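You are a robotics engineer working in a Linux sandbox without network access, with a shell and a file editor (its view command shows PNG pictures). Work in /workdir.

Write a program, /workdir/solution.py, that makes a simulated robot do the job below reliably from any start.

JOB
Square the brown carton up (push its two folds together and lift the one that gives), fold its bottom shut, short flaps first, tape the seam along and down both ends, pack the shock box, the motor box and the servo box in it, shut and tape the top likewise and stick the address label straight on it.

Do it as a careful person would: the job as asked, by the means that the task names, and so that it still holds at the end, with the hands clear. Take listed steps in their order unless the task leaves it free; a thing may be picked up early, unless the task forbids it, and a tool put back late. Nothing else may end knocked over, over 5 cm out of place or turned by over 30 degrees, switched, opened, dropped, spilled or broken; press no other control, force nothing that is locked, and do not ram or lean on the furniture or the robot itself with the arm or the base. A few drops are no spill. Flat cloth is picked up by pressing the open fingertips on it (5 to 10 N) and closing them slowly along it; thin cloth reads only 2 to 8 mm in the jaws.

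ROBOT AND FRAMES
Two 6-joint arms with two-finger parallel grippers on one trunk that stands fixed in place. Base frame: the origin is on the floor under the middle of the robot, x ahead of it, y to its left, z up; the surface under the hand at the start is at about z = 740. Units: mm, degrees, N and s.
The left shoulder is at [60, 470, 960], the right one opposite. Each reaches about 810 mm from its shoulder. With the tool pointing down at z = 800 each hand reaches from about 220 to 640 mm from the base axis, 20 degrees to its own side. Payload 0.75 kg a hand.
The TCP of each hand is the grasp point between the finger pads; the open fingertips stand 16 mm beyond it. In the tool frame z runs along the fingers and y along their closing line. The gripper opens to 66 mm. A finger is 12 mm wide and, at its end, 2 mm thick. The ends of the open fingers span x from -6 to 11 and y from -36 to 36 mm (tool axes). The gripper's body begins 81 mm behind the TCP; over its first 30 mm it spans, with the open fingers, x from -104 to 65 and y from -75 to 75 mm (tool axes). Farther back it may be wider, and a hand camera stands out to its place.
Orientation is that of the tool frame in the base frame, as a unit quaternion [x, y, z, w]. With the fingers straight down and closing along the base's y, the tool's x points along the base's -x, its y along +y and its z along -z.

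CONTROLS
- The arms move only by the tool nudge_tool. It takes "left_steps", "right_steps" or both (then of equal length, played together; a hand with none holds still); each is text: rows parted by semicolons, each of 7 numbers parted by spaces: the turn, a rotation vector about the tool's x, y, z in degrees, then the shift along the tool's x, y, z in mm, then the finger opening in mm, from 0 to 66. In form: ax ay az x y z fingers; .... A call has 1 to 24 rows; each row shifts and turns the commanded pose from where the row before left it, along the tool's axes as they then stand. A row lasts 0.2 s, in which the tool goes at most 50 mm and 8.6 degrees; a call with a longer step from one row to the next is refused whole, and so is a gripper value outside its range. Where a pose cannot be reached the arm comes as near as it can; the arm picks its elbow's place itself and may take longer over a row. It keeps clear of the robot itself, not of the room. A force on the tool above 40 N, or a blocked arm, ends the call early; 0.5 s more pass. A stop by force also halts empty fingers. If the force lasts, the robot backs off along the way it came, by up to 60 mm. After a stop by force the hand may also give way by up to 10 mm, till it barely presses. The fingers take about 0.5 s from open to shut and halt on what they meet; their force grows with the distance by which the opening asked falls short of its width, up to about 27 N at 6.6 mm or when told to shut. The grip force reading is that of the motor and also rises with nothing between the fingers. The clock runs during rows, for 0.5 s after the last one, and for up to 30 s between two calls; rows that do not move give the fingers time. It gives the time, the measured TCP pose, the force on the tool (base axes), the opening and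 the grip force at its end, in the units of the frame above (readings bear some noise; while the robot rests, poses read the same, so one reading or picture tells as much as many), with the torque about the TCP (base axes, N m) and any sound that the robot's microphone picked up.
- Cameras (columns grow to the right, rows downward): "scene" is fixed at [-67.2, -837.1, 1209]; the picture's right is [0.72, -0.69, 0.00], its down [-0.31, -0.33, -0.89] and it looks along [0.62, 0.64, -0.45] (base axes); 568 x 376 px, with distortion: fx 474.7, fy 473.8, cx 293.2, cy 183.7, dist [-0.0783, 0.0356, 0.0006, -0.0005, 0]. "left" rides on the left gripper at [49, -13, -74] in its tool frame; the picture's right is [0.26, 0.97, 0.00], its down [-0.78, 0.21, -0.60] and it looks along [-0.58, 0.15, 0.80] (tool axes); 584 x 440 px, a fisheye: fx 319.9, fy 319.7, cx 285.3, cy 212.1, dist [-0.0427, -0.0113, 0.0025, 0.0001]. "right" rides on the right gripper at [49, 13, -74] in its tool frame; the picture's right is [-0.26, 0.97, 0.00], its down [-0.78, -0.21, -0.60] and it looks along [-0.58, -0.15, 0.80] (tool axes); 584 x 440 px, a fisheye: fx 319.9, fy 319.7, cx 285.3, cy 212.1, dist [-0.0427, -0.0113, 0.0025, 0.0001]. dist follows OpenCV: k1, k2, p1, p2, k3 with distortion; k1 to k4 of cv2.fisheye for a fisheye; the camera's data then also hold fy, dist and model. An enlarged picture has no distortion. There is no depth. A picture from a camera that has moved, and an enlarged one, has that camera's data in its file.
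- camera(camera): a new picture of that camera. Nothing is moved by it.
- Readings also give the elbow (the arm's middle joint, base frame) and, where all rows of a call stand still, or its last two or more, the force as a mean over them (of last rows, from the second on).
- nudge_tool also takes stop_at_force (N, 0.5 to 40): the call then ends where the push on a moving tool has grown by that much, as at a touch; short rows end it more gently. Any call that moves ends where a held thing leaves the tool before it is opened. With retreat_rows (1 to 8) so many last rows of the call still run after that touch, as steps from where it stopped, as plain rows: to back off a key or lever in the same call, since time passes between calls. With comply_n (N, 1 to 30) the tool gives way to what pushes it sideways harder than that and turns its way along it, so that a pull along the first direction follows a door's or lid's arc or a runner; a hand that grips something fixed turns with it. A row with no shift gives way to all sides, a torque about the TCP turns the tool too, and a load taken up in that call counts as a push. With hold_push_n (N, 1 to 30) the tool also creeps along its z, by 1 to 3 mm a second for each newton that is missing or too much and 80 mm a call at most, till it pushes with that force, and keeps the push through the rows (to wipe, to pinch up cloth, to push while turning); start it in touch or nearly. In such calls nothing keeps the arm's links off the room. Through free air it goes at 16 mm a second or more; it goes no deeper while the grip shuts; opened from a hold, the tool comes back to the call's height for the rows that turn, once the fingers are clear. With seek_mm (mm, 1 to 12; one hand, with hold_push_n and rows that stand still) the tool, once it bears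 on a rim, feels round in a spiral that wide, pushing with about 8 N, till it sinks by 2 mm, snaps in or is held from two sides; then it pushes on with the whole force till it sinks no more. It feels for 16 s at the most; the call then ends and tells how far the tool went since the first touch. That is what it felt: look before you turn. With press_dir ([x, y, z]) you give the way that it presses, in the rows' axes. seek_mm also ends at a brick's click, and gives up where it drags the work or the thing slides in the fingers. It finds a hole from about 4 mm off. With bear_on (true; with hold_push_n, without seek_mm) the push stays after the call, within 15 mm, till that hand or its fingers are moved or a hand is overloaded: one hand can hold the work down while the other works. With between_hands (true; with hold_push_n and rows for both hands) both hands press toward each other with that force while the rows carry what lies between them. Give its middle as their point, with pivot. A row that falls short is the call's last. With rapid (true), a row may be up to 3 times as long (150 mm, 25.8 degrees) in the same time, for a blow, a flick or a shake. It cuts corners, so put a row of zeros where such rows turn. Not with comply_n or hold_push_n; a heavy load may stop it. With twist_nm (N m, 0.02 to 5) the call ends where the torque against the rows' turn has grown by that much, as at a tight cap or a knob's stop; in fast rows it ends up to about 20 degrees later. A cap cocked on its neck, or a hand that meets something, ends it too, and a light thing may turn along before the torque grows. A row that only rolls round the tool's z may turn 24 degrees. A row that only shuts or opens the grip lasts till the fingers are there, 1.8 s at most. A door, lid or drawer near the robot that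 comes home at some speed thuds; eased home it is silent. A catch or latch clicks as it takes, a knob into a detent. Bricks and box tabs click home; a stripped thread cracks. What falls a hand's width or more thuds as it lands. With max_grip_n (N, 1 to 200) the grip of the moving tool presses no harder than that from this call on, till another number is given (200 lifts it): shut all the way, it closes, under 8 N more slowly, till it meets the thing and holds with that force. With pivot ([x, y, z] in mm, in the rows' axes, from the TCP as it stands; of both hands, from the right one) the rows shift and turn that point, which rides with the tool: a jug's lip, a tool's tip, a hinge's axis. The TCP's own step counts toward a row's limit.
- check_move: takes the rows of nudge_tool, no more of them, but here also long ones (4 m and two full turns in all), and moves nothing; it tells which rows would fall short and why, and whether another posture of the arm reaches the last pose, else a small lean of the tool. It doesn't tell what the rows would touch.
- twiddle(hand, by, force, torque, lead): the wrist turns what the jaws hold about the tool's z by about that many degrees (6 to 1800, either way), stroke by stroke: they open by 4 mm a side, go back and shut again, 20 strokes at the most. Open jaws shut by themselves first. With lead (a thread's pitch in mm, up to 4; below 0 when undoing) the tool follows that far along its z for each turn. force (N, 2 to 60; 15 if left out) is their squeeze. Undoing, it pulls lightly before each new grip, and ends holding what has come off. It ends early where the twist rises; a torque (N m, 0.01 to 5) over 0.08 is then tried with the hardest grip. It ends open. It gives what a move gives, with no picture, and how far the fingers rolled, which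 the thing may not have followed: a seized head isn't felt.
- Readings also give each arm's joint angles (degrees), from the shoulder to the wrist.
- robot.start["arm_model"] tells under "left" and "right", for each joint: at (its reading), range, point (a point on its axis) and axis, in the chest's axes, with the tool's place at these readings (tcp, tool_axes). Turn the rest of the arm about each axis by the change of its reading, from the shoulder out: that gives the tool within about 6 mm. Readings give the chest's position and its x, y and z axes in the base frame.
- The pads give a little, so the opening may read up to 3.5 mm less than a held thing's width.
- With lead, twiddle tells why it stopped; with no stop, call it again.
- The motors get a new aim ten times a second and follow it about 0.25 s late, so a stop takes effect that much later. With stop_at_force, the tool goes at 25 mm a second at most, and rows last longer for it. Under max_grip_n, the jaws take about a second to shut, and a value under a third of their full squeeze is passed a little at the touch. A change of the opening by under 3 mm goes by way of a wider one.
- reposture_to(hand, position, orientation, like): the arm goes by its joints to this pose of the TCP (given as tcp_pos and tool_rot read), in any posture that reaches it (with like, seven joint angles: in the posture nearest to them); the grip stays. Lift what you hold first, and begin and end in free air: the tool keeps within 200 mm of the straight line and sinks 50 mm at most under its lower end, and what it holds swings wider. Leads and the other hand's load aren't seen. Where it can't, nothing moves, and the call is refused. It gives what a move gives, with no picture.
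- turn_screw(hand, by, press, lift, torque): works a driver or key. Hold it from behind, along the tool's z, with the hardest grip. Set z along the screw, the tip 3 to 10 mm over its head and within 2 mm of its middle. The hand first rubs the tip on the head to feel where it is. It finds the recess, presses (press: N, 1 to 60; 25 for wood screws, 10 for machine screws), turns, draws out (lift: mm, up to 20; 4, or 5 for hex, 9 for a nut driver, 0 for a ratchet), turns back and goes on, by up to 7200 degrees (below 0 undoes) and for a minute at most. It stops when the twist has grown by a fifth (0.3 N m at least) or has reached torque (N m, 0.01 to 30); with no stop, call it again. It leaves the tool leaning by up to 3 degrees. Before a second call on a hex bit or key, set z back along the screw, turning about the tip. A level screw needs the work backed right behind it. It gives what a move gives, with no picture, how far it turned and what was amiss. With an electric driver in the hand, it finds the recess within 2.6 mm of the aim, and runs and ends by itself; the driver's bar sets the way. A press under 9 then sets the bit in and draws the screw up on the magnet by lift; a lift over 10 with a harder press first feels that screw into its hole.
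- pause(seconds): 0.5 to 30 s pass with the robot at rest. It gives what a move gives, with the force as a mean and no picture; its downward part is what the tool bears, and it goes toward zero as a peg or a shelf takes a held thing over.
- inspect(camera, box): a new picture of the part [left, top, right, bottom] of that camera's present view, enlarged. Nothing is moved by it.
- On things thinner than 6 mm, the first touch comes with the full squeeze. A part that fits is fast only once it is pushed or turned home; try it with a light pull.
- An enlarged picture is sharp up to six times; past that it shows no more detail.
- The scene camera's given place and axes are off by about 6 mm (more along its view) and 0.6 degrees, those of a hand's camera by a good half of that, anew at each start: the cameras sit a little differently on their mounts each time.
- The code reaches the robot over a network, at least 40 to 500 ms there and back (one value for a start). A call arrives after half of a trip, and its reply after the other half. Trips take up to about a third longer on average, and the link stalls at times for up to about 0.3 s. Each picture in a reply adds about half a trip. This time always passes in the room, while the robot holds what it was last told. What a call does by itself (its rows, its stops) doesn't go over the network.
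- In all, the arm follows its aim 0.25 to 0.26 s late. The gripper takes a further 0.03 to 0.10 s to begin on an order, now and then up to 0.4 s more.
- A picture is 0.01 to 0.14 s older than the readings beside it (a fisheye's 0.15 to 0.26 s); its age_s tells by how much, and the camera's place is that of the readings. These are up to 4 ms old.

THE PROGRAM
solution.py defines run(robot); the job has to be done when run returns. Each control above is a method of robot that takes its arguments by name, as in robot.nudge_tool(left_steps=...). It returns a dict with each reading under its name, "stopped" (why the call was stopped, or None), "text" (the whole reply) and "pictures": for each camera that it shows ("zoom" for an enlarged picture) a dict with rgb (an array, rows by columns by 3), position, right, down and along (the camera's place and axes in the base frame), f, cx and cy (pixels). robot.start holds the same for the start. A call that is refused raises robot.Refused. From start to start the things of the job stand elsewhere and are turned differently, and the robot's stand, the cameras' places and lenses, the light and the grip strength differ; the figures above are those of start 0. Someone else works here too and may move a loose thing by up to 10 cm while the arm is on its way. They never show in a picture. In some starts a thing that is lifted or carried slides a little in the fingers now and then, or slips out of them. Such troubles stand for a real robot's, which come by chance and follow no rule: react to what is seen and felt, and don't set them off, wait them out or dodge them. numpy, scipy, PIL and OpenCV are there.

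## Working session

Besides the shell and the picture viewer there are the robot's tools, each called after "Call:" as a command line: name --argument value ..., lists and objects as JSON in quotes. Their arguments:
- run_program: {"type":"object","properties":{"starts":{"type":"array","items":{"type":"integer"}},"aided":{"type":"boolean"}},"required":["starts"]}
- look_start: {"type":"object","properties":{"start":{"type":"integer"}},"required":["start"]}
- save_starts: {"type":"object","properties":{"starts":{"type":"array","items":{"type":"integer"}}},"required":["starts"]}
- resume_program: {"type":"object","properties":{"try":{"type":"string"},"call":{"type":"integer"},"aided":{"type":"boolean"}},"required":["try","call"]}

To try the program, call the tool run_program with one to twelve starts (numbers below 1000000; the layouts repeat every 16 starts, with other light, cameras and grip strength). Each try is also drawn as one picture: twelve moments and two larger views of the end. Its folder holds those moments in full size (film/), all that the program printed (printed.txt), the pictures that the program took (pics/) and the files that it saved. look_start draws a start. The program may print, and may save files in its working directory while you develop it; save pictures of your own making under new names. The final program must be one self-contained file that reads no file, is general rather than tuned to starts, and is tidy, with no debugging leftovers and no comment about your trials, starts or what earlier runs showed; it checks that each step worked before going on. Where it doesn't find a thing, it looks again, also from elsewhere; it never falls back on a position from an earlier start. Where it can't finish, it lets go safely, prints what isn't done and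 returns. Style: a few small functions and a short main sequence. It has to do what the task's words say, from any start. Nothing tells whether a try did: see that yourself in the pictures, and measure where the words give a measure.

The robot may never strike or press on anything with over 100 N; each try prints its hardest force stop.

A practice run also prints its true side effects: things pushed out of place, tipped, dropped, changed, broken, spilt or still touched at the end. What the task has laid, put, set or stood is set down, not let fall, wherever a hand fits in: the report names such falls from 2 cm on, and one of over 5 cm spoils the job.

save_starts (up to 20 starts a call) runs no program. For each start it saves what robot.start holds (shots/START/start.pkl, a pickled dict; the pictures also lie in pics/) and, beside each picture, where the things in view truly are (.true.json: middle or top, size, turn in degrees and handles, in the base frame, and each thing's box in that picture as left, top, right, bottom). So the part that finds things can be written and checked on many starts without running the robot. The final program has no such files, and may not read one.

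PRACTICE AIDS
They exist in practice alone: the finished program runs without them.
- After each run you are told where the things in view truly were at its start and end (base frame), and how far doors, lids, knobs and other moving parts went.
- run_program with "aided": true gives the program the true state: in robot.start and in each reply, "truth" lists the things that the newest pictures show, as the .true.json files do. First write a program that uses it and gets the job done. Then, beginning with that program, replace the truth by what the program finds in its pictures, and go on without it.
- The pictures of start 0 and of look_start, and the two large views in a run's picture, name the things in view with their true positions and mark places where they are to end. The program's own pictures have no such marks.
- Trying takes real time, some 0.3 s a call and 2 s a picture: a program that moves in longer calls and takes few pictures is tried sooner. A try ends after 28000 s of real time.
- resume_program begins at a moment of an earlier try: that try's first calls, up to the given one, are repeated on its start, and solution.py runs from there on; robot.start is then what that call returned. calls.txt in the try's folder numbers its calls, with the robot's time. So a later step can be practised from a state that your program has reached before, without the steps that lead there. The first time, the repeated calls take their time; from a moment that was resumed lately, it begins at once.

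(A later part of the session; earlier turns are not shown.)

```bash
cd /workdir; for f in e1_026 e1_027 e1_033 e1_034 e1_037 e1_038 e1_039 e1_041; do echo "#### $f"; cat src/$f.py; done
```

```text
#### e1_026
def flat(g):
    t=g.robot.truth["brown carton"]; C=placed(*t["centre"][:2],t["yaw"]+90)
    return C@Pose((0,107,0))      # origin: middle of the left fold; x along the tube, -y across to the right fold
def main(g):
    L,R=g.arms; pic(g); C=flat(g); S=270; RO=-90
    P=C.at((-20,-62,9)); hold=Pose(P,pointing(heading(P-L.shoulder),33),60)
    sg=np.sign(pointing(0,52,RO)[2,1])
    low=lambda d,z,w=66: C@Pose((d,-S,z),pointing(0,52,RO))@Pose((0,(w/2+2)*sg,0),gap=w)
    g.travel({R:low(-140,100)}); g.travel({L:hold+Z*100})
    g.move({L:hold+Z*20,R:low(-140,20)})
    g.move({L:hold,R:low(-140,8)},speed=8)
    g.move({L:[hold]*5},push={L:-Z*12})
    g.move({R:low(-140,1)},speed=3)
    z0=1+(R.pose.p-R.goal.p)[2]; pic(g,"right"); C=flat(g)
    g.move({R:[low(-140,z0+3),low(-119,z0+3)]},speed=4); pic(g,"right")
    g.grip(R,0); pic(g,"right"); C=flat(g)
    along=lambda r,phi,tilt,gap: C@Pose((-51-r*cos(phi),-S,10.5+r*sin(phi)),pointing(0,tilt,RO),gap)
    g.move({R:[along(70,30,48,0),along(70,45,42,0),along(70,58,36,0)]},speed=6)
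    g.grip(R,24); pic(g,"right"); C=flat(g)
    g.move({R:[along(55,55,40,24),along(35,42,48,24),along(15,45,50,20)]},speed=6)
    g.grip(R,0); pic(g,"right"); C=flat(g)
    g.move({L:[hold+Z*60,hold+(-80,200,200)]},speed=20)
    def held(F,al,th,phi):
        d1=-Y*cos(al)+Z*sin(al); d2=-Y*cos(al-th)+Z*sin(al-th); n=Y*sin(al-th)+Z*cos(al-th)
        z=X*cos(phi)-n*sin(phi)
        return C@Pose(F+d1*152+d2*(S-152)-X*51-z*15,axes(z,d2))
    F0=Z*5; F1=-Y*150+Z*3
    g.move({R:[held(F0+(F1-F0)*k/8+Z*min(20,10*k),2+108*k/8,2,max(10,40-6*k)) for k in range(1,9)]},speed=25,spin=6); pic(g)
    g.move({R:[held(F1,110+.35*t,t,p) for t,p in ((2,10),(20,10),(45,10),(75,10),(105,10),(130,12),(142,18))]},speed=10,spin=4); pic(g)
    g.move({R:[held(F1,110+.35*t,t,15) for t in (120,90)]+[held(F1+Z*60,130,90,15)]},speed=20); pic(g)
    B=placed(410,-230,105)
    st=B@Pose((-13,-76,190),axes(-Z*cos(10)+Y*sin(10),-X))
    g.move({R:st+Z*50},speed=20); pic(g)
    g.move({R:st+Z*10},speed=10); pic(g)
    g.move({R:st+Z*-3},speed=5); pic(g)
    g.grip(R,30); pic(g)
    g.move({R:st+Z*85}); pic(g); pic(g,"right")
    for t in g.robot.truth.values():
        if "carton" in t["name"]: print(t)
#### e1_027
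def main(g):
    L,R=g.arms
    B=placed(410,-230,105)
    hand=Pose((-13,-76,65),axes(-Z*cos(10)+Y*sin(10),-X))
    way=[Pose(B.p+Z*(125*cos(a)+75*sin(a)+30+a*.3)+X*a,turn(Z,105-a/6)@turn(X,-a))@hand for a in (90,70,50,30,15,0)]
    g.move({R:way[0]},speed=20); pic(g)
    g.move({R:way[1:3]},speed=20); pic(g)
    g.move({R:way[3:]},speed=20); pic(g)
    st=way[-1]+Z*-30
    g.move({R:st+Z*-3},speed=5); pic(g)
    g.grip(R,30); pic(g)
    g.move({R:st+Z*85}); pic(g); pic(g,"right")
    for t in g.robot.truth.values():
        if "wall" in t["name"]: print(t)
#### e1_033
def main(g):
    L,R=g.arms
    B=placed(411,-245,102,911)
    def on(side,phi,r,along=0,off=4):
        half,z=(104,0) if side%180==0 else (75,3.5)
        return (B@placed(0,0,side,0)).at((half-r*sin(phi)+off*cos(phi),along,z+r*cos(phi)+off*sin(phi)))
    def ori(az,t,roll,lean=0): return B.R@turn(X,lean)@pointing(az,t,roll)
    g.grip(R,24); g.move({R:R.goal+Z*75})
    tip=lambda phi,r,t: Pose(on(180,phi,r,12),ori(0,t,90,-10),0)
    g.travel({R:[tip(-20,120,50),tip(90,50,40)]}); g.move({R:tip(-30,70,50)})
    g.move({R:[tip(0,62,50),tip(30,60,50),tip(60,56,50),tip(90,52,40),tip(110,50,30),tip(130,48,15),tip(152,45,0)]},speed=8,push={R:-Z*5-B.R@X*5}); g.robot.pause(seconds=8); zoom(g,B.p)
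    g.move({R:[tip(110,50,10),tip(70,60,10)]},speed=15)
    stop=lambda x,z: Pose(B.at((107+x,-12,z)),ori(180,62,180),66)
    g.move({L:[L.goal+Z*50,stop(30,40),stop(20,-35),stop(0,-35)]},speed=15); pic(g)
    tip=lambda phi,r,t: Pose(on(0,phi,r,-12),ori(0,t,90,-10),0)
    g.move({R:[R.goal+Z*45,tip(30,70,30)]})
    g.move({R:[tip(60,56,30),tip(90,52,30),tip(110,50,30),tip(130,48,30),tip(152,45,25)]},speed=8,push={R:-Z*5+B.R@X*5}); g.robot.pause(seconds=8); zoom(g,B.p)
    g.move({R:[tip(110,50,30),tip(70,60,30),tip(30,110,30)],L:stop(40,-20)},speed=15); zoom(g,B.p)
    t=g.robot.truth["inside"]; B=placed(*t["top"][:2],t["yaw"]+180,911)
    lt=lambda phi,r,t=53: Pose(on(90,phi,r,-45),ori(186,t,210),0)
    rt=lambda phi,r: Pose(on(-90,phi,r,45),ori(-15,35,0),0)
    g.move({R:rt(-25,115)}); g.travel({L:[lt(-45,80,40)+B.R@X*90,lt(0,60)]}); g.move({L:lt(-35,72),R:rt(-35,72)}); g.move({L:lt(-10,58),R:rt(-10,58)}); pic(g)
    for ps,F in (((10,25),2),((40,55),2.5),((70,),2),((80,90),0)):
        g.move({L:[lt(p,55) for p in ps],R:[rt(p,55) for p in ps]},speed=6,push={L:B.R@(0,-F,-ps[-1]/14),R:B.R@(0,F,-ps[-1]/14)}); zoom(g,B.p)
    g.robot.pause(seconds=8)
    hold=Pose(B.at((55,0,8)),ori(180,50,180),66)
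    g.move({L:[lt(55,58),lt(35,70)],R:[rt(55,58),rt(35,70)]},speed=10); pic(g)
    g.move({R:R.goal+B.R@(-150,30,20)})
    g.move({L:[hold+Z*65+B.R@X*15,hold+Z*45]},speed=15); pic(g,"left")
    g.move({L:hold},speed=6,push={L:-Z*20}); pic(g,"left"); zoom(g,B.p)
#### e1_034
def main(g):
    L,R=g.arms
    t=g.robot.truth["inside"]; B=placed(*t["top"][:2],t["yaw"]+180,914.5)
    def fork(s,phi,x,gap): return B@placed(0,0,90+90*s,0)@Pose((-104,-75,0),turn(X,-phi))@Pose((x,0,48),pointing(0,70,180),gap)
    both=lambda *a:{L:[fork(1,*x) for x in a],R:[fork(-1,*x) for x in a]}
    g.move({R:R.goal+B.R@(-150,30,20)})
    g.travel({R:[fork(-1,0,-40,66)+Z*50,fork(-1,65,32,0)]}); g.move(both((0,-30,66))); pic(g,"left"); pic(g,"right")
    g.move(both((0,32,66)),speed=15); g.move(both(*[(0,32,w) for w in (50,35,20,10,0,0)])); pic(g)
    g.move(both(*[(p,32,0) for p in (15,30,45)]),speed=8,spin=5); zoom(g,B.p)
    g.move(both(*[(p,32,0) for p in (60,72)]),speed=8,spin=5); zoom(g,B.p)
    g.move(both(*[(p,32,0) for p in (82,)]),speed=8,spin=5); g.robot.pause(seconds=8); zoom(g,B.p)
    g.move(both((60,32,0),(45,32,0),(45,32,24),(45,32,24),(45,-25,24)),speed=12,spin=5); zoom(g,B.p)
    t=g.robot.truth["inside"]; B=placed(*t["top"][:2],t["yaw"]+180,914.5)
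    hold=lambda x,z,w: B@Pose((104-x,0,z),pointing(180,58,180),w)
    g.move({L:[hold(-20,75,66),hold(55,75,66)]}); pic(g,"left")
    g.move({L:[hold(55,45,66),hold(55,25,56),hold(55,8,46)]},speed=6,push={L:-Z*16}); pic(g,"left"); pic(g,"right"); zoom(g,B.p)
#### e1_037
ROLLER=np.array((234.5,-32.5,0))
def gun(W,u,z,lam,v=0):
    gx=-Z*cos(lam)-X*sin(lam); gy=-X*cos(lam)+Z*sin(lam)
    return W@Pose((u,v,z),np.column_stack([gx,gy,np.cross(gx,gy)]))@Pose(-ROLLER)
def gripof(gam): return Pose((42,0,-15.7),turn(Y,-gam))@Pose((3,0,-1.3),pointing(0,0,180),0)
def tellgun(g,B):
    pic(g)
    if "DRY" in globals(): return gripof(50)
    t=g.robot.truth["red tape gun"]; G=(g.right.pose@gripof(0).inverse()).inverse()
    h,c=G.at(t["handles"][0]),G.at(t["centre"]); d=c-h; gam=np.degrees(np.arctan2(-d[2],d[0])); tw=np.degrees(np.arcsin(d[1]/95.1))-10.7
    T=G.inverse()@Pose(h,turn(Y,gam)@turn(Z,tw))
    print(f"   gun gam {gam:.0f} twist {tw:.0f} roller in B",B.inverse().at(T.at(ROLLER)),[ {k:v for k,v in t.items() if k!='box'} for n,t in g.robot.truth.items() if 'tape' in n and 'gun' not in n])
    return gripof(gam)
def main(g):
    L,R=g.arms
    t=g.robot.truth["inside"]; B=placed(*t["top"][:2],t["yaw"]+180,919)
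    grip=tellgun(g,B); R.point=grip.inverse().at(ROLLER)
    P=lambda *a:[gun(B,*p)@grip for p in a]
    g.move({R:P((-145,-45,-12))},push={R:Z*4})
    g.move({R:P((-135,-45,-12),(-112,-45,-12))},speed=5,push={R:Z*4}); g.move({R:P((-112,-45,-12))*2},push={R:B.R@(2,0,4)}); tellgun(g,B)
    g.move({R:P((-112,-5,-12))},speed=5,push={R:B.R@(2,0,8)}); tellgun(g,B)
    g.move({R:P((-110,24,-14))},speed=5,push={R:B.R@(2,0,8)}); tellgun(g,B)
    g.move({R:P((-95,22,-18))},speed=4,push={R:B.R@(3,0,6)}); tellgun(g,B)
    g.move({R:P((-90,12,-20),(-75,12,-20))},speed=4,push={R:B.R@(3,0,-4)}); tellgun(g,B); pic(g,"left")
    g.move({R:P((10,12,-20))},speed=6,push={R:B.R@(3,0,-4)}); tellgun(g,B); pic(g,"left"); zoom(g,B.p)
#### e1_038
ROLLER=np.array((234.5,-32.5,0))
def gun(W,u,z,lam,v=0):
    gx=-Z*cos(lam)-X*sin(lam); gy=-X*cos(lam)+Z*sin(lam)
    return W@Pose((u,v,z),np.column_stack([gx,gy,np.cross(gx,gy)]))@Pose(-ROLLER)
def gripof(gam): return Pose((42,0,-15.7),turn(Y,-gam))@Pose((3,0,-1.3),pointing(0,0,180),0)
def tellgun(g,B):
    pic(g)
    if "DRY" in globals(): return gripof(50)
    t=g.robot.truth["red tape gun"]; G=(g.right.pose@gripof(0).inverse()).inverse()
    h,c=G.at(t["handles"][0]),G.at(t["centre"]); d=c-h; gam=np.degrees(np.arctan2(-d[2],d[0])); tw=np.degrees(np.arcsin(d[1]/95.1))-10.7
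    T=G.inverse()@Pose(h,turn(Y,gam)@turn(Z,tw))
    print(f"   gun gam {gam:.0f} twist {tw:.0f} roller in B",B.inverse().at(T.at(ROLLER)),[ {k:v for k,v in t.items() if k!='box'} for n,t in g.robot.truth.items() if 'tape' in n and 'gun' not in n])
    return gripof(gam)
def main(g):
    L,R=g.arms
    t=g.robot.truth["inside"]; B=placed(*t["top"][:2],t["yaw"]+180,919)
    grip=tellgun(g,B); R.point=grip.inverse().at(ROLLER)
    P=lambda *a:[gun(B,*p)@grip for p in a]
    g.move({L:L.goal+B.R@(10,0,25)},speed=10)
    H=B@Pose((70,60,0),axes((-cos(33)*cos(35),-sin(33),-cos(33)*sin(35)),Z),0)
    g.travel({L:[H+Z*30,H]}); g.move({L:H},speed=8,push={L:-Z*10})
    g.move({R:P((60,12,-5),(95,12,10))},speed=6,push={R:B.R@(0,0,-3)}); tellgun(g,B)
    g.move({R:P((110,16,20),(128,10,28),(130,-10,35))},speed=4,push={R:B.R@(0,0,3)}); tellgun(g,B); zoom(g,B.p)
    g.move({R:P((116,-15,38),(116,-50,42))},speed=4,push={R:B.R@(-2,0,3)}); tellgun(g,B); zoom(g,B.p)
    for lam in (32,22,12):
        u=105+12.5*-sin(lam)+24.5*cos(lam)
        g.move({R:P((u,-50,lam))},speed=6,spin=3,push={R:B.R@(-3,0,3)}); tellgun(g,B); zoom(g,B.at((105,0,-30)),100)
    g.move({R:P((u,-62,12))},speed=4,spin=3,push={R:B.R@(-3,0,3)}); tellgun(g,B)
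    g.move({R:P((u+35,-55,12))},speed=6,push={R:Z*4}); tellgun(g,B); zoom(g,B.at((105,0,-30)),100)
#### e1_039
ROLLER=np.array((234.5,-32.5,0))
def gun(W,u,z,lam,v=0):
    gx=-Z*cos(lam)-X*sin(lam); gy=-X*cos(lam)+Z*sin(lam)
    return W@Pose((u,v,z),np.column_stack([gx,gy,np.cross(gx,gy)]))@Pose(-ROLLER)
def gripof(gam): return Pose((42,0,-15.7),turn(Y,-gam))@Pose((3,0,-1.3),pointing(0,0,180),0)
def tellgun(g,B):
    pic(g)
    if "DRY" in globals(): return gripof(50)
    t=g.robot.truth["red tape gun"]; G=(g.right.pose@gripof(0).inverse()).inverse()
    h,c=G.at(t["handles"][0]),G.at(t["centre"]); d=c-h; gam=np.degrees(np.arctan2(-d[2],d[0])); tw=np.degrees(np.arcsin(d[1]/95.1))-10.7
    T=G.inverse()@Pose(h,turn(Y,gam)@turn(Z,tw))
    print(f"   gun gam {gam:.0f} twist {tw:.0f} roller in B",B.inverse().at(T.at(ROLLER)),[ {k:v for k,v in t.items() if k!='box'} for n,t in g.robot.truth.items() if 'tape' in n and 'gun' not in n])
    return gripof(gam)
def main(g):
    L,R=g.arms
    t=g.robot.truth["inside"]; B=placed(*t["top"][:2],t["yaw"]+180,919)
    grip=tellgun(g,B); R.point=grip.inverse().at(ROLLER)
    P=lambda *a:[gun(B,*p)@grip for p in a]
    g.move({R:P((170,40,12),(0,50,0),(-160,50,-10))},speed=20,push={R:Z*4})
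    G=placed(340,-477,-4,769)@gripof(0)@Pose(R=turn(Z,6),gap=0)
    g.travel({R:[G+Z*230,G]},speed=25,spin=6,push={R:Z*4}); tellgun(g,B)
    g.move({R:[G+Z*170]},speed=20,push={R:Z*4}); g.move({R:[G+Z*10,G]},speed=10); pic(g,"right"); g.grip(R,55); g.move({R:G.opened(55)+Z*200}); pic(g,"right"); R.point=np.zeros(3)
    g.move({L:L.goal+B.R@(10,0,35)},speed=10)
    g.travel({L:B@Pose((170,0,20),pointing(180,75,180),66)}); pic(g,"left"); zoom(g,B.at((105,0,-10)),60)
    g.move({L:B@Pose((20,0,90),pointing(180,65,180),66)}); pic(g,"left")
    g.travel({R:B@Pose((-170,0,40),pointing(0,60,180),66)}); pic(g,"right"); g.robot.inspect(camera="right",box=[150,40,410,300])
#### e1_041
def end_of(g,arm): return placed(0,0,180*(arm is g.left),0)@Pose((-107,0,0))
def roll_over(g,start,end,low,high):
    L,R=g.arms
    carry=[start.toward(end,a/90)@Pose(Z*(low*cos(a)+high*sin(a)+lift),turn(X,a)) for a,lift in ((0,0),(0,14),(15,16),(30,16),(45,16),(60,16),(75,16),(90,16),(90,0))]
    paths={arm:arm.easiest([[c@Pose(R=turn(X,-lead))@end_of(g,arm)@Pose((-4,0,0),pointing(0,tilt,roll),20) for c in carry] for tilt in ((47,) if arm is R else (35,45,55,28,62))]) for arm,lead,roll in ((L,56,0),(R,48,180))}
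    for a in paths: print(a.name,"ease",a.ease(paths[a]))
    back=lambda k,d,z=0:{arm:p[k]+(p[k].p-carry[k].p)*d/110+Z*z for arm,p in paths.items()}
    g.travel({arm:[p]+paths[arm] for arm,p in back(0,50,30).items()})
    g.move(back(0,15),speed=15); g.move(back(0,0),speed=5)
    squeeze=lambda k:{arm:unit(carry[k].p-p[k].p)*9 for arm,p in paths.items()}
    g.move({a:[p[0]]*4 for a,p in paths.items()},push=squeeze(0)); zoom(g,carry[0].p)
    for k in (1,3,5,7):
        g.move({a:p[k:k+2] for a,p in paths.items()},speed=8,spin=4,push=squeeze(k)); zoom(g,carry[0].p)
    g.move({a:[p[-1]]*3 for a,p in paths.items()}); g.move(back(-1,50,20),speed=15); zoom(g,carry[0].p)
def main(g):
    L,R=g.arms
    t=g.robot.truth["inside"]; B=placed(*t["top"][:2],t["yaw"]+180); W=placed(390,-175,118)
    roll_over(g,B,W,112,77)
    roll_over(g,W,W,77,67); pic(g,"left"); pic(g,"right")
```

```bash
cd /workdir; for f in e1_044 e1_046 e1_047 e1_048; do echo "#### $f"; cat src/$f.py; done
```

```text
#### e1_044
def end_of(g,B,arm): return B@placed(0,0,180*(arm is g.left),0)@Pose((-104,0,0))
def on_short(angle,r,R,gap=0,y=0): return Pose((r*sin(angle)-4*cos(angle),y,r*cos(angle)+4*sin(angle)),R,gap)
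def fork(s,angle,depth,gap,tilt,lag=0,r=52):
    return Pose((0,75*s,3.5),turn(X,angle*s))@Pose((depth,0,r),turn(X,lag*s))@Pose((0,s*gap/2*(lag>0),0),pointing(0,tilt,180),gap)
def best(arm,E,make,options):
    p=arm.easiest([[E@p for p in make(o)] for o in options]); print("ease",arm.name,round(arm.ease(p))); return p
def carton(g):
    pic(g); t=g.robot.truth["inside"]; return g.W if "DRY" in globals() else placed(*t["top"][:2],t["yaw"]+180,841)
def hook(angle,r,gap,tilt,roll):
    return Pose((r*sin(angle),0,r*cos(angle)),pointing(0,tilt,roll))@Pose((0,-np.sign(roll)*gap/2,0),gap=gap)
def spread(g):
    L,R=g.arms; B=placed(397,-175.5,116,841)
    g.move({a:Pose(a.goal.p+Z*110,turn(B.R@X,-35)@a.goal.R) for a in g.arms})
    l,r=[best(a,end_of(g,B,a),lambda o:[hook(22,65,66,*o)+Z*85]+[hook(*a,*o) for a in ((22,65,66),(0,58,66),(-25,55,50),(-50,54,30),(-80,53,30),(-40,54,30),(-20,110,30))],[(t,ro) for t in (45,38,55) for ro in (90,-90)]) for a in g.arms]
    g.travel({L:l,R:r}); g.move({L:l[:2],R:r[:2]},speed=12); g.move({L:l[2:6],R:r[2:6]},speed=8); g.robot.pause(seconds=7); g.move({L:l[6:],R:r[6:]},speed=12); zoom(g,B.p)
    B0=B; g.W=B=placed(375,-230,116,841); back=B0@B.inverse()
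    pinch=lambda t:[fork(1,0,30,50,t,r=115),fork(1,0,30,50,t)]+[fork(1,0,30,w,t) for w in (35,20,10,0,0)]+[fork(1,-25,30,0,t)]
    r=best(R,end_of(g,B,R),lambda t:pinch(t)+[fork(1,-15,30,34,t),fork(1,-15,20,34,t,r=115)],(42,50,58))
    l=best(L,end_of(g,B,L),lambda t:pinch(t)+[fork(1,a,30,w,t,lag) for a,w,lag in ((-50,0,0),(-60,20,12),(-80,34,40),(-108,34,73),(-55,34,15))]+[fork(1,-45,20,34,t,10,r=115)],(50,42,58))
    l0,r0=[back@p for p in l[:7]],[back@p for p in r[:7]]; g.travel({L:l0+l[6:],R:r0+r[6:]}); g.move({L:l0,R:r0},speed=12); zoom(g,B.p); g.move({L:l[6],R:r[6]},speed=8,spin=3); zoom(g,B.p)
    g.move({R:r[7:8],L:l[7:9]},speed=8,spin=5,push={R:-Z*6}); zoom(g,B.p); g.move({L:l[9:12]},speed=6,push={L:-Z*4}); g.robot.pause(seconds=7); zoom(g,B.p)
    g.move({L:l[12:]},speed=12); g.move({R:r[8:]},speed=12); zoom(g,B.p)
    g.travel({R:B@Pose((-20,0,140),pointing(-90),66),L:Pose((380,150,930),pointing(-60,10),66)}); pic(g,"right")
def pack(g):
    L,R=g.arms
    for name,x,lean in (("shock box",-60,12),("motor box",-6,0),("servo box",59,-12)):
        pic(g,"left"); t=g.robot.truth[name]; w,h=t["size"][1:]
        box=placed(*t["centre"][:2],t["yaw"],746+h); spot=placed(335,5,-60,740+h)
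        hold=Pose((0,0,-15),pointing(0,15),66)
        g.travel({L:box@hold+Z*90}); g.move({L:box@hold},speed=12); print(g.grip(L,0))
        hold=hold.opened(0)
        g.move({L:[box@hold+Z*80,spot@hold+Z*86]},speed=20); g.move({L:spot@hold},speed=10); g.grip(L,66); g.move({L:[L.goal+Z*80,Pose((330,220,930),pointing(-60,10),66)]})
        hold=Pose((-8,0,-13),pointing(180,4),66)
        g.travel({R:spot@hold+Z*200}); pic(g,"right"); t=g.robot.truth[name]; box=spot if "DRY" in globals() else placed(*t["centre"][:2],t["yaw"],740+h)
        g.move({R:[box@hold+Z*60,box@hold]},speed=14); g.grip(R,0); hold=hold.opened(0)
        B=carton(g)+Z*-101
        put=lambda x,z,lean:B@Pose((x,-8,z),turn(Y,lean)@pointing(-90,4),0)
        z=8+h-13+w/2*sin(abs(lean)); way=[put(0,215,0),put(x*.8,130,lean),put(x,70,lean),put(x,z,lean)]
        g.move({R:[box@hold+Z*160,(box@hold+Z*220).toward(way[0],.2),way[0]]},speed=25); pic(g,"right"); g.robot.quiet=False; g.move({R:way},speed=12,spin=4); zoom(g,B.p+Z*100); pic(g,"right"); g.grip(R,w+9); g.robot.quiet=True; g.move({R:[p.opened(w+9) for p in way[::-1]]},speed=20); pic(g,"right")
def shut(g):
    L,R=g.arms
    B=carton(g); E=end_of(g,B,R); F=end_of(g,B,L)
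    tip=lambda E,a,r,t: Pose((E@on_short(a,r,E.R)).p-B.R@Y*12,B.R@turn(X,-10)@pointing(0,t,90),0)
    l=best(L,F,lambda t:[on_short(a,r,pointing(-12,t,180),0) for a,r in ((-35,110),(-30,70),(0,60),(30,58),(60,55),(92,52))],(50,44,58))
    r=[tip(E,*p) for p in ((-35,110,50),(-30,70,50),(0,60,50),(30,58,50),(60,55,50),(92,52,40),(110,50,30),(130,48,15),(152,45,0))]
    g.travel({L:l,R:r}); g.move({L:l[:2],R:r[:2]}); g.move({L:l[2:],R:r[2:6]},speed=8,push={L:-Z*7,R:-Z*5}); zoom(g,B.p)
    g.move({R:r[6:]},speed=8,push={R:-Z*5-B.R@X*5}); g.robot.pause(seconds=8); zoom(g,B.p); pic(g,"right")
    g.move({R:[tip(E,110,50,10),tip(E,70,60,10)]},speed=15)
    stop=lambda x,z: F@Pose((-3-x,12,z),pointing(-12,48,180),0)
    g.move({L:[L.goal+Z*50,stop(30,40),stop(20,-25),stop(0,-25)]},speed=15); pic(g)
    g.move({R:[R.goal+Z*45,tip(F,30,70,30)]})
    g.move({R:[tip(F,*p) for p in ((60,56,30),(90,52,30),(110,50,30),(130,48,30),(146,45,25))]},speed=8,push={R:-Z*5+B.R@X*5}); g.robot.pause(seconds=8); zoom(g,B.p); pic(g,"right")
    g.move({R:[tip(F,110,50,30),tip(F,70,60,30),tip(F,30,130,30)],L:stop(60,0)},speed=15); zoom(g,B.p); pic(g,"right")
    for s,a0,tilts in ((1,-15,(70,62,78)),(-1,-62,(70,62,78))):
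        B=carton(g); E=end_of(g,B,R)
        g.W=placed(375,-225,100 if s>0 else 116,841); E2=end_of(g,g.W,R)
        r=best(R,Pose(),lambda t:[E@p for p in [fork(s,a0,-30,66,t)+Z*70,fork(s,a0,-25,66,t)]+[fork(s,a0,30,w,t) for w in (66,50,35,20,10,0,0)]+[fork(s,a0*k,30,0,t) for k in (.7,.35,0)]]+[E2@p for p in [fork(s,a,30,0,t) for a in (0,20,40,60,78)]+[fork(s,60,30,0,t),fork(s,55,30,20,t),fork(s,55,-30,20,t)]],tilts)
        g.travel({R:r}); g.move({R:r[1]}); pic(g,"right"); g.move({R:r[2:9]},speed=15); zoom(g,B.p); g.robot.quiet=False
        g.move({R:r[9:12]},speed=8,spin=5); zoom(g,B.p); g.move({R:r[12]},speed=8,spin=3); zoom(g,B.p)
        g.move({R:r[13:17]},speed=8,spin=5,push={R:-Z*5}); g.robot.pause(seconds=7); zoom(g,B.p); pic(g,"left")
        if s>0: g.move({R:r[17:]},speed=12,spin=5)
    B=carton(g); F=end_of(g,B,L)
    hold=lambda x,y,z,w: F@Pose((x,y,z+3.5),pointing(-12,55,180),w)
    g.travel({L:[hold(-35,-16,80,66),hold(55,0,0,66)]}); g.move({L:hold(55,-16,75,66)}); pic(g,"left")
    g.move({L:[hold(55,-16,45,66),hold(55,0,24,66)]},speed=6,push={L:-Z*4}); pic(g,"left"); zoom(g,B.p)
    g.move({R:r[17:]},speed=10,spin=5)
    g.move({L:hold(55,0,8,50)},speed=6,push={L:-Z*16}); pic(g,"left"); pic(g,"right"); zoom(g,B.p)
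def main(g):
    g.robot.quiet=True; spread(g); pack(g); shut(g)
#### e1_046
def end_of(g,B,arm): return B@placed(0,0,180*(arm is g.left),0)@Pose((-104,0,0))
def on_short(angle,r,R,gap=0,y=0): return Pose((r*sin(angle)-4*cos(angle),y,r*cos(angle)+4*sin(angle)),R,gap)
def fork(s,angle,depth,gap,tilt,lag=0,r=52):
    return Pose((0,75*s,3.5),turn(X,angle*s))@Pose((depth,0,r),turn(X,lag*s))@Pose((0,s*gap/2*(lag>0),0),pointing(0,tilt,180),gap)
def best(arm,E,make,options):
    p=arm.easiest([[E@p for p in make(o)] for o in options]); print("ease",arm.name,round(arm.ease(p))); return p
def carton(g):
    pic(g); t=g.robot.truth["inside"]; return g.W if "DRY" in globals() else placed(*t["top"][:2],t["yaw"]+180,841)
def hook(angle,r,gap,tilt,roll):
    return Pose((r*sin(angle),0,r*cos(angle)),pointing(0,tilt,roll))@Pose((0,-np.sign(roll)*gap/2,0),gap=gap)
def spread(g):
    L,R=g.arms; B=placed(397,-175.5,116,841)
    g.move({a:Pose(a.goal.p+Z*110,turn(B.R@X,-35)@a.goal.R) for a in g.arms})
    l,r=[best(a,end_of(g,B,a),lambda o:[hook(22,65,66,*o)+Z*85]+[hook(*a,*o) for a in ((22,65,66),(0,58,66),(-25,55,50),(-50,54,30),(-80,53,30),(-40,54,30),(-20,110,30))],[(t,ro) for t in (45,38,55) for ro in (90,-90)]) for a in g.arms]
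    g.travel({L:l,R:r}); g.move({L:l[:2],R:r[:2]},speed=12); g.move({L:l[2:6],R:r[2:6]},speed=8); g.robot.pause(seconds=7); g.move({L:l[6:],R:r[6:]},speed=12); zoom(g,B.p)
    B0=B; g.W=B=placed(375,-230,116,841); back=B0@B.inverse()
    pinch=lambda t:[fork(1,0,30,50,t,r=115),fork(1,0,30,50,t)]+[fork(1,0,30,w,t) for w in (35,20,10,0,0)]+[fork(1,-25,30,0,t)]
    r=best(R,end_of(g,B,R),lambda t:pinch(t)+[fork(1,-15,30,34,t),fork(1,-15,20,34,t,r=115)],(42,50,58))
    l=best(L,end_of(g,B,L),lambda t:pinch(t)+[fork(1,a,30,w,t,lag) for a,w,lag in ((-50,0,0),(-60,20,12),(-80,34,40),(-108,34,73),(-55,34,15))]+[fork(1,-45,20,34,t,10,r=115)],(50,42,58))
    l0,r0=[back@p for p in l[:7]],[back@p for p in r[:7]]; g.travel({L:l0+l[6:],R:r0+r[6:]}); g.move({L:l0,R:r0},speed=12); zoom(g,B.p); g.move({L:l[6],R:r[6]},speed=8,spin=3); zoom(g,B.p)
    g.move({R:r[7:8],L:l[7:9]},speed=8,spin=5,push={R:-Z*6}); zoom(g,B.p); g.move({L:l[9:12]},speed=6,push={L:-Z*4}); g.robot.pause(seconds=7); zoom(g,B.p)
    g.move({L:l[12:]},speed=12); g.move({R:r[8:]},speed=12); zoom(g,B.p)
    g.travel({R:B@Pose((-20,0,140),pointing(-90),66),L:Pose((380,150,930),pointing(-60,10),66)}); pic(g,"right")
def pack(g):
    L,R=g.arms
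    for name,x,lean in (("motor box",-6,0),("servo box",59,-12)):
        pic(g,"left"); t=g.robot.truth[name]; w,h=t["size"][1:]
        box=placed(*t["centre"][:2],t["yaw"],746+h); spot=placed(335,20,-60,740+h)
        hold=Pose((0,0,-h/2-8),pointing(0,15),66)
        g.travel({L:box@hold+Z*90}); g.move({L:box@hold},speed=12); print(g.grip(L,0))
        hold=hold.opened(0)
        g.move({L:[box@hold+Z*80,spot@hold+Z*86]},speed=20); g.move({L:spot@hold},speed=10); g.grip(L,66); g.move({L:[L.goal+Z*80,Pose((330,220,930),pointing(-60,10),66)]})
        hold=Pose((-8,0,12-h),pointing(180,4),66)
        g.travel({R:spot@hold+Z*200}); pic(g,"right"); t=g.robot.truth[name]; box=spot if "DRY" in globals() else placed(*t["centre"][:2],t["yaw"],740+h)
        g.move({R:[box@hold+Z*60,box@hold]},speed=14); g.grip(R,0); hold=hold.opened(0)
        B=carton(g)+Z*-101
        put=lambda x,z,lean:B@Pose((x,-8,z),turn(Y,lean)@pointing(-90,4),0)
        z=8+12+w/2*sin(abs(lean)); way=[put(0,215,0),put(x*.8,130,lean),put(x,70,lean),put(x,z,lean)]
        g.move({R:[box@hold+Z*160,(box@hold+Z*220).toward(way[0],.2),way[0]]},speed=25); pic(g,"right"); g.robot.quiet=False; g.move({R:way},speed=12,spin=4); zoom(g,B.p+Z*100); pic(g,"right"); g.grip(R,w+9); g.robot.quiet=True; g.move({R:[p.opened(w+9) for p in way[::-1]]},speed=20); pic(g,"right")
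def shut(g):
    L,R=g.arms
    B=carton(g); E=end_of(g,B,R); F=end_of(g,B,L)
    tip=lambda E,a,r,t: Pose((E@on_short(a,r,E.R)).p-B.R@Y*12,B.R@turn(X,-10)@pointing(0,t,90),0)
    l=best(L,F,lambda t:[on_short(a,r,pointing(-12,t,180),0) for a,r in ((-45,150),(-68,100),(-68,62),(-30,60),(0,60),(30,58),(60,55),(92,52))],(50,44,58))
    r=[tip(E,*p) for p in ((-45,150,55),(-68,100,55),(-68,62,55),(-30,60,55),(0,60,50),(30,58,50),(60,55,50),(92,52,40),(110,50,30),(130,48,15),(152,45,0))]
    g.travel({L:l,R:r}); g.move({L:l[:2],R:r[:2]}); g.move({L:l[2:4],R:r[2:4]},speed=10); zoom(g,B.p); g.move({L:l[4:],R:r[4:8]},speed=8,push={L:-Z*7,R:-Z*5}); zoom(g,B.p)
    g.move({R:r[8:]},speed=8,push={R:-Z*5-B.R@X*5}); g.robot.pause(seconds=8); zoom(g,B.p); pic(g,"right")
    g.move({R:[tip(E,110,50,10),tip(E,70,60,10)]},speed=15)
    stop=lambda x,z: F@Pose((-3-x,12,z),pointing(-12,48,180),0)
    g.move({L:[L.goal+Z*50,stop(30,40),stop(20,-35),stop(0,-35)]},speed=15); pic(g)
    g.move({R:[R.goal+Z*45,tip(F,30,70,40)]})
    g.move({R:[tip(F,*p) for p in ((60,56,38),(90,52,34),(110,50,30),(130,48,30),(146,45,25))]},speed=8,push={R:-Z*5+B.R@X*5}); g.robot.pause(seconds=8); zoom(g,B.p); pic(g,"right")
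    g.move({R:[tip(F,110,50,30),tip(F,70,60,35),tip(F,45,140,35)],L:stop(60,0)},speed=15); zoom(g,B.p); pic(g,"right")
    for s,a0,tilts in ((1,-15,(70,62,78)),(-1,-62,(70,62,78))):
        B=carton(g); E=end_of(g,B,R)
        g.W=placed(375,-225,100 if s>0 else 116,841); E2=end_of(g,g.W,R)
        r=best(R,Pose(),lambda t:[E@p for p in [fork(s,a0,-30,66,t)+Z*70,fork(s,a0,-25,66,t)]+[fork(s,a0,30,w,t) for w in (66,50,35,20,10,0,0)]+[fork(s,a0*k,30,0,t) for k in (.7,.35,0)]]+[E2@p for p in [fork(s,a,30,0,t) for a in (0,20,40,60,78)]+[fork(s,60,30,0,t),fork(s,55,30,20,t),fork(s,55,-30,20,t)]],tilts)
        g.travel({R:r}); g.move({R:r[1]}); pic(g,"right"); g.move({R:r[2:9]},speed=15); zoom(g,B.p); g.robot.quiet=False
        g.move({R:r[9:12]},speed=8,spin=5); zoom(g,B.p); g.move({R:r[12]},speed=8,spin=3); zoom(g,B.p)
        g.move({R:r[13:17]},speed=8,spin=5,push={R:-Z*5}); g.robot.pause(seconds=7); zoom(g,B.p); pic(g,"left")
        if s>0: g.move({R:r[17:]},speed=12,spin=5)
    B=carton(g); F=end_of(g,B,L)
    hold=lambda x,y,z,w: F@Pose((x,y,z+3.5),pointing(-12,55,180),w)
    g.travel({L:[hold(-35,-16,80,66),hold(55,0,0,66)]}); g.move({L:hold(55,-16,75,66)}); pic(g,"left")
    g.move({L:[hold(55,-16,45,66),hold(55,0,24,66)]},speed=6,push={L:-Z*4}); pic(g,"left"); zoom(g,B.p)
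    g.move({R:r[17:]},speed=10,spin=5)
    g.move({L:hold(55,0,8,50)},speed=6,push={L:-Z*16}); pic(g,"left"); pic(g,"right"); zoom(g,B.p)
def main(g):
    g.robot.quiet=g.robot.nobox=True; g.W=placed(376,-237,114,841); shut(g)
#### e1_047
def end_of(g,B,arm): return B@placed(0,0,180*(arm is g.left),0)@Pose((-104,0,0))
def on_short(angle,r,R,gap=0,y=0): return Pose((r*sin(angle)-4*cos(angle),y,r*cos(angle)+4*sin(angle)),R,gap)
def fork(s,angle,depth,gap,tilt,lag=0,r=52):
    return Pose((0,75*s,3.5),turn(X,angle*s))@Pose((depth,0,r),turn(X,lag*s))@Pose((0,s*gap/2*(lag>0),0),pointing(0,tilt,180),gap)
def best(arm,E,make,options):
    p=arm.easiest([[E@p for p in make(o)] for o in options]); print("ease",arm.name,round(arm.ease(p))); return p
ROLLER=np.array((234.5,-32.5,0))
def gun(W,u,z,lam,v=0):
    gx=-Z*cos(lam)-X*sin(lam); gy=-X*cos(lam)+Z*sin(lam)
    return W@Pose((u,v,z),np.column_stack([gx,gy,np.cross(gx,gy)]))@Pose(-ROLLER)
def gripof(gam): return Pose((42,0,-15.7),turn(Y,-gam))@Pose((3,0,-1.3),pointing(0,0,180),0)
def tellgun(g,B):
    pic(g)
    if "DRY" in globals(): return gripof(50)
    t=g.robot.truth["red tape gun"]; G=(g.right.pose@gripof(0).inverse()).inverse()
    h,c=G.at(t["handles"][0]),G.at(t["centre"]); d=c-h; gam=np.degrees(np.arctan2(-d[2],d[0])); tw=np.degrees(np.arcsin(d[1]/95.1))-10.7
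    T=G.inverse()@Pose(h,turn(Y,gam)@turn(Z,tw))
    print(f"   gun gam {gam:.0f} twist {tw:.0f} roller in B",B.inverse().at(T.at(ROLLER)))
    return gripof(gam)
def carton(g):
    pic(g); t=g.robot.truth["brown carton"]; return g.W if "DRY" in globals() else placed(*t["centre"][:2],t["yaw"]+180,841)@Pose((-3,73,0))
def main(g):
    L,R=g.arms; g.robot.quiet=g.robot.nobox=True; g.W=placed(380,-222,102,841)
    B=carton(g); E=end_of(g,B,R); s,a0=-1,-62
    g.W=placed(375,-215,116,841); E2=end_of(g,g.W,R); F=end_of(g,g.W,L)
    hold=lambda x,y,z,w: F@Pose((x,y,z+3.5),pointing(0,48,0),w)
    g.move({L:L.goal+(-20,60,120)})
    r=best(R,Pose(),lambda t:[E@p for p in [fork(s,a0,-30,66,t)+Z*70,fork(s,a0,-25,66,t)]+[fork(s,a0,30,w,t) for w in (66,50,35,20,10,0,0)]+[fork(s,a0*k,30,0,t) for k in (.7,.35,0)]]+[E2@p for p in [fork(s,a,30,0,t) for a in (0,20,40,60,76)]+[fork(s,60,30,0,t),fork(s,58,30,16,t),fork(s,58,-30,16,t)]],(70,62,78))
    g.travel({R:r,L:[hold(-55,-16,100,66),hold(55,0,0,66)]}); g.move({R:r[1]}); pic(g,"right"); g.move({R:r[2:9]},speed=15); zoom(g,B.p)
    g.move({R:r[9:12]},speed=8,spin=5); zoom(g,B.p); g.move({R:r[12]},speed=8,spin=3)
    g.move({R:r[13:17]},speed=8,spin=5,push={R:-Z*3}); g.robot.pause(seconds=5); zoom(g,B.p); pic(g,"left")
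    B=carton(g); F=end_of(g,B,L)
    g.move({L:hold(55,-16,75,66)}); pic(g,"left")
    g.move({L:[hold(55,-16,45,66),hold(55,0,24,66)]},speed=6,push={L:-Z*4}); pic(g,"left"); zoom(g,B.p)
    g.move({R:r[17:]},speed=10,spin=5); g.robot.quiet=False
    g.move({L:hold(55,0,8,60)},speed=6,push={L:-Z*16}); pic(g,"left"); pic(g,"right"); zoom(g,B.p); g.robot.quiet=True
    B=carton(g)+Z*7
    t=g.robot.truth["red tape gun"]; G=placed(*t["handles"][0][:2],t["yaw"],769)
    P=R.easiest([[(G@gripof(0)@Pose(R=turn(Z,k))).opened(55)+Z*z for z in (150,50,0)] for k in (0,6,-6)])
    g.move({R:R.goal+(-20,-70,60)})
    g.travel({R:P}); pic(g,"right"); g.move({R:P},speed=15); g.grip(R,0); P=R.goal
    g.move({R:P+Z*80},speed=10); g.move({R:P+Z*230},speed=20)
    grip=gripof(45); P=lambda *a:[gun(B,*p)@grip for p in a]; R.point=grip.inverse().at(ROLLER)
    g.travel({R:P((-160,45,-12),(-150,-45,-12),(0,12,0),(117,-50,52))},speed=25,spin=6,push={R:Z*4})
    grip=tellgun(g,B); g.move({R:P((-150,40,-12))},push={R:Z*4}); tellgun(g,B); pic(g,"left"); pic(g,"right"); zoom(g,B.p)
    g.move({R:P((-150,-50,-12))},speed=12,push={R:Z*4})
    g.move({R:P((-135,-50,-12),(-112,-50,-12))},speed=5,push={R:Z*4}); g.move({R:P((-112,-50,-12))*2},push={R:B.R@(2,0,4)}); tellgun(g,B)
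    g.move({R:P((-112,-5,-12),(-110,24,-14))},speed=5,push={R:B.R@(2,0,8)}); tellgun(g,B); pic(g,"left")
    g.move({R:P((-100,22,-18))},speed=4,push={R:B.R@(1,0,6)})
    g.move({R:P((-95,12,-20),(-75,12,-20))},speed=4,push={R:B.R@(1,0,-4)}); tellgun(g,B); pic(g,"left")
    g.move({R:P((5,12,-15))},speed=6,push={R:B.R@(1,0,-4)}); tellgun(g,B); pic(g,"left"); zoom(g,B.p)
    H=F@Pose((32,58,9),pointing(-22,50,0))@Pose((0,33,0),gap=66)
    g.move({L:[L.goal+Z*22,H+Z*22]},speed=10); g.move({L:H},speed=8,push={L:-Z*12})
    g.move({R:P((60,12,5),(95,12,25))},speed=6,spin=4,push={R:B.R@(0,0,-3)}); tellgun(g,B); pic(g,"left")
    g.move({R:P((110,16,38),(126,10,48),(128,-10,54))},speed=4,spin=4,push={R:B.R@(0,0,3)}); tellgun(g,B); zoom(g,B.p); pic(g,"left")
    g.move({R:P((116,-15,55),(116,-62,55))},speed=4,push={R:B.R@(-2,0,3)}); tellgun(g,B); zoom(g,B.p); pic(g,"left")
    for lam in (42,32,22):
        u=105+max(11,12.5*-sin(lam)+24.5*cos(lam))
        g.move({R:P((u,-62,lam))},speed=6,spin=3,push={R:B.R@(-3,0,3)}); tellgun(g,B)
    g.move({R:P((u+35,-55,22))},speed=6,push={R:Z*4}); tellgun(g,B); zoom(g,B.at((105,0,-30)),100)
    g.move({R:P((170,40,12),(0,50,0),(-160,60,-10))},speed=20,push={R:Z*4})
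    G=placed(340,-477,-4,769)@gripof(0)@Pose(R=turn(Z,6),gap=0)
    g.travel({R:[G+Z*230,G]},speed=25,spin=6,push={R:Z*4})
    g.move({R:[G+Z*170]},speed=20,push={R:Z*4}); g.move({R:[G+Z*10,G]},speed=10); g.grip(R,55); g.move({R:G.opened(55)+Z*200}); pic(g,"right"); R.point=np.zeros(3)
    g.move({L:[L.goal+Z*35,L.goal+(-40,120,120)]},speed=15); zoom(g,B.p,120)
    g.travel({R:B@Pose((0,70,150),pointing(-90),66)}); pic(g,"right")
#### e1_048
def end_of(g,B,arm): return B@placed(0,0,180*(arm is g.left),0)@Pose((-104,0,0))
def on_short(angle,r,R,gap=0,y=0): return Pose((r*sin(angle)-4*cos(angle),y,r*cos(angle)+4*sin(angle)),R,gap)
def fork(s,angle,depth,gap,tilt,lag=0,r=52):
    return Pose((0,75*s,3.5),turn(X,angle*s))@Pose((depth,0,r),turn(X,lag*s))@Pose((0,s*gap/2*(lag>0),0),pointing(0,tilt,180),gap)
def best(arm,E,make,options):
    p=arm.easiest([[E@p for p in make(o)] for o in options]); print("ease",arm.name,round(arm.ease(p))); return p
ROLLER=np.array((234.5,-32.5,0))
def gun(W,u,z,lam,v=0):
    gx=-Z*cos(lam)-X*sin(lam); gy=-X*cos(lam)+Z*sin(lam)
    return W@Pose((u,v,z),np.column_stack([gx,gy,np.cross(gx,gy)]))@Pose(-ROLLER)
def gripof(gam): return Pose((42,0,-15.7),turn(Y,-gam))@Pose((3,0,-1.3),pointing(0,0,180),0)
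def tellgun(g,B):
    pic(g)
    if "DRY" in globals(): return gripof(50)
    t=g.robot.truth["red tape gun"]; G=(g.right.pose@gripof(0).inverse()).inverse()
    h,c=G.at(t["handles"][0]),G.at(t["centre"]); d=c-h; gam=np.degrees(np.arctan2(-d[2],d[0])); tw=np.degrees(np.arcsin(d[1]/95.1))-10.7
    T=G.inverse()@Pose(h,turn(Y,gam)@turn(Z,tw))
    print(f"   gun gam {gam:.0f} twist {tw:.0f} roller in B",B.inverse().at(T.at(ROLLER)))
    return gripof(gam)
def carton(g):
    pic(g); t=g.robot.truth["brown carton"]; return g.W if "DRY" in globals() else placed(*t["centre"][:2],t["yaw"]+180,841)@Pose((-3,73,0))
def until(g,arm,poses,sound,push):
    for k,p in enumerate(poses):
        g.move({arm:p},speed=5,spin=3,push={arm:push})
        if sound in g.reply["text"]: break
    return k
def main(g):
    L,R=g.arms; g.robot.quiet=g.robot.nobox=True; g.W=placed(378,-221,117,841)
    B=carton(g); F=end_of(g,B,L); B=B+Z*5
    grip=gripof(11); P=lambda *a:[gun(B,*p)@grip for p in a]; R.point=grip.inverse().at(ROLLER)
    g.travel({R:P((-200,90,-12),(-150,-60,-12),(-95,12,-20),(5,12,-15),(60,12,5),(95,12,25),(117,-70,52))},speed=25,spin=6,push={R:Z*4})
    g.move({R:P((-150,40,-12))},push={R:Z*4}); grip=tellgun(g,B) if "DRY" not in globals() else grip; pic(g,"left"); pic(g,"right")
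    g.move({R:P((-150,-60,-12))},speed=12,push={R:Z*4}); tellgun(g,B)
    u=-135+4*until(g,R,P(*[(u,-60,-12) for u in range(-135,-90,4)]),"rip",Z*4); print("touch",u); tellgun(g,B)
    g.move({R:P((u+3,-58,-12),(u+3,-5,-12),(u+3,20,-14))},speed=5,push={R:B.R@(1,0,6)}); tellgun(g,B); pic(g,"left")
    g.move({R:P((u+17,20,-16))},speed=4,push={R:B.R@(0,0,5)}); tellgun(g,B)
    g.move({R:P((u+20,12,-16),(-75,12,-16))},speed=4,push={R:B.R@(0,0,-2)}); tellgun(g,B); pic(g,"left")
    g.move({R:P((5,12,-15))},speed=6,push={R:B.R@(1,0,-2)}); tellgun(g,B); pic(g,"left"); zoom(g,B.p)
    H=F@Pose((32,58,9),pointing(-22,50,0))@Pose((0,33,0),gap=66)
    g.move({L:[L.goal+Z*22,H+Z*22]},speed=10); g.move({L:H},speed=8,push={L:-Z*12}); pic(g,"left")
    g.move({R:P((60,12,5))},speed=6,spin=4,push={R:B.R@(0,0,-2)}); tellgun(g,B); pic(g,"left")
    g.move({R:P((95,12,25))},speed=6,spin=4,push={R:B.R@(0,0,-2)}); tellgun(g,B); pic(g,"left")
    g.move({R:P((112,15,38),(136,12,50),(136,-28,55))},speed=4,spin=4,push={R:Z*4}); tellgun(g,B); zoom(g,B.p); pic(g,"left")
    u=132-4*until(g,R,P(*[(u,-28,55) for u in range(132,92,-4)]),"rip",Z*4); print("touch",u); tellgun(g,B)
    g.move({R:P((u-3,-30,55),(u-3,-72,55))},speed=4,push={R:B.R@(-1,0,3)}); tellgun(g,B); zoom(g,B.p)
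    print("cut",until(g,R,P(*[(u-3,-72,lam) for lam in (45,38,31,24,17,10)]),"snap",B.R@(-1,0,3))); tellgun(g,B)
    g.move({R:R.goal+B.R@(40,0,5)},speed=6,push={R:Z*4}); tellgun(g,B); zoom(g,B.at((105,0,-30)),100)
    g.move({R:P((170,50,25),(0,60,0),(-180,80,-10))},speed=20,push={R:Z*4})
    G=placed(340,-477,-4,769)@gripof(0)@Pose(R=turn(Z,6),gap=0)
    g.travel({R:[G+Z*230,G]},speed=25,spin=6,push={R:Z*4}); tellgun(g,B)
    g.move({R:[G+Z*170]},speed=20,push={R:Z*4}); g.move({R:[G+Z*10,G]},speed=10); g.grip(R,55); g.move({R:G.opened(55)+Z*200}); pic(g,"right"); R.point=np.zeros(3)
    g.move({L:[L.goal+Z*35,L.goal+(-40,120,120)]},speed=15); zoom(g,B.p,120)
    g.travel({R:B@Pose((0,-40,150),pointing(-90,15),66)}); pic(g,"right")
    t=g.robot.truth["address label"]; A=placed(*t["centre"][:2],t["yaw"]+90,815)
    l=best(L,A,lambda ro:[Pose((x,0,z),pointing(0,77,ro),w) for x,z,w in ((-100,100,40),(-85,0,40),(-43,0,40),(-43,0,20),(-43,0,0),(-43,0,0),(-40,30,0),(-30,70,0),(-30,130,0))],(90,-90))
    g.travel({L:l}); g.robot.quiet=False; pic(g,"left"); g.move({L:l[1]}); pic(g,"left"); g.move({L:l[2]},speed=8); pic(g,"left"); g.move({L:l[3:6]}); pic(g,"left"); zoom(g,A.p,120)
    for p in l[6:]: g.move({L:p},speed=6); zoom(g,A.p+Z*40,120)
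    pic(g,"left")
```

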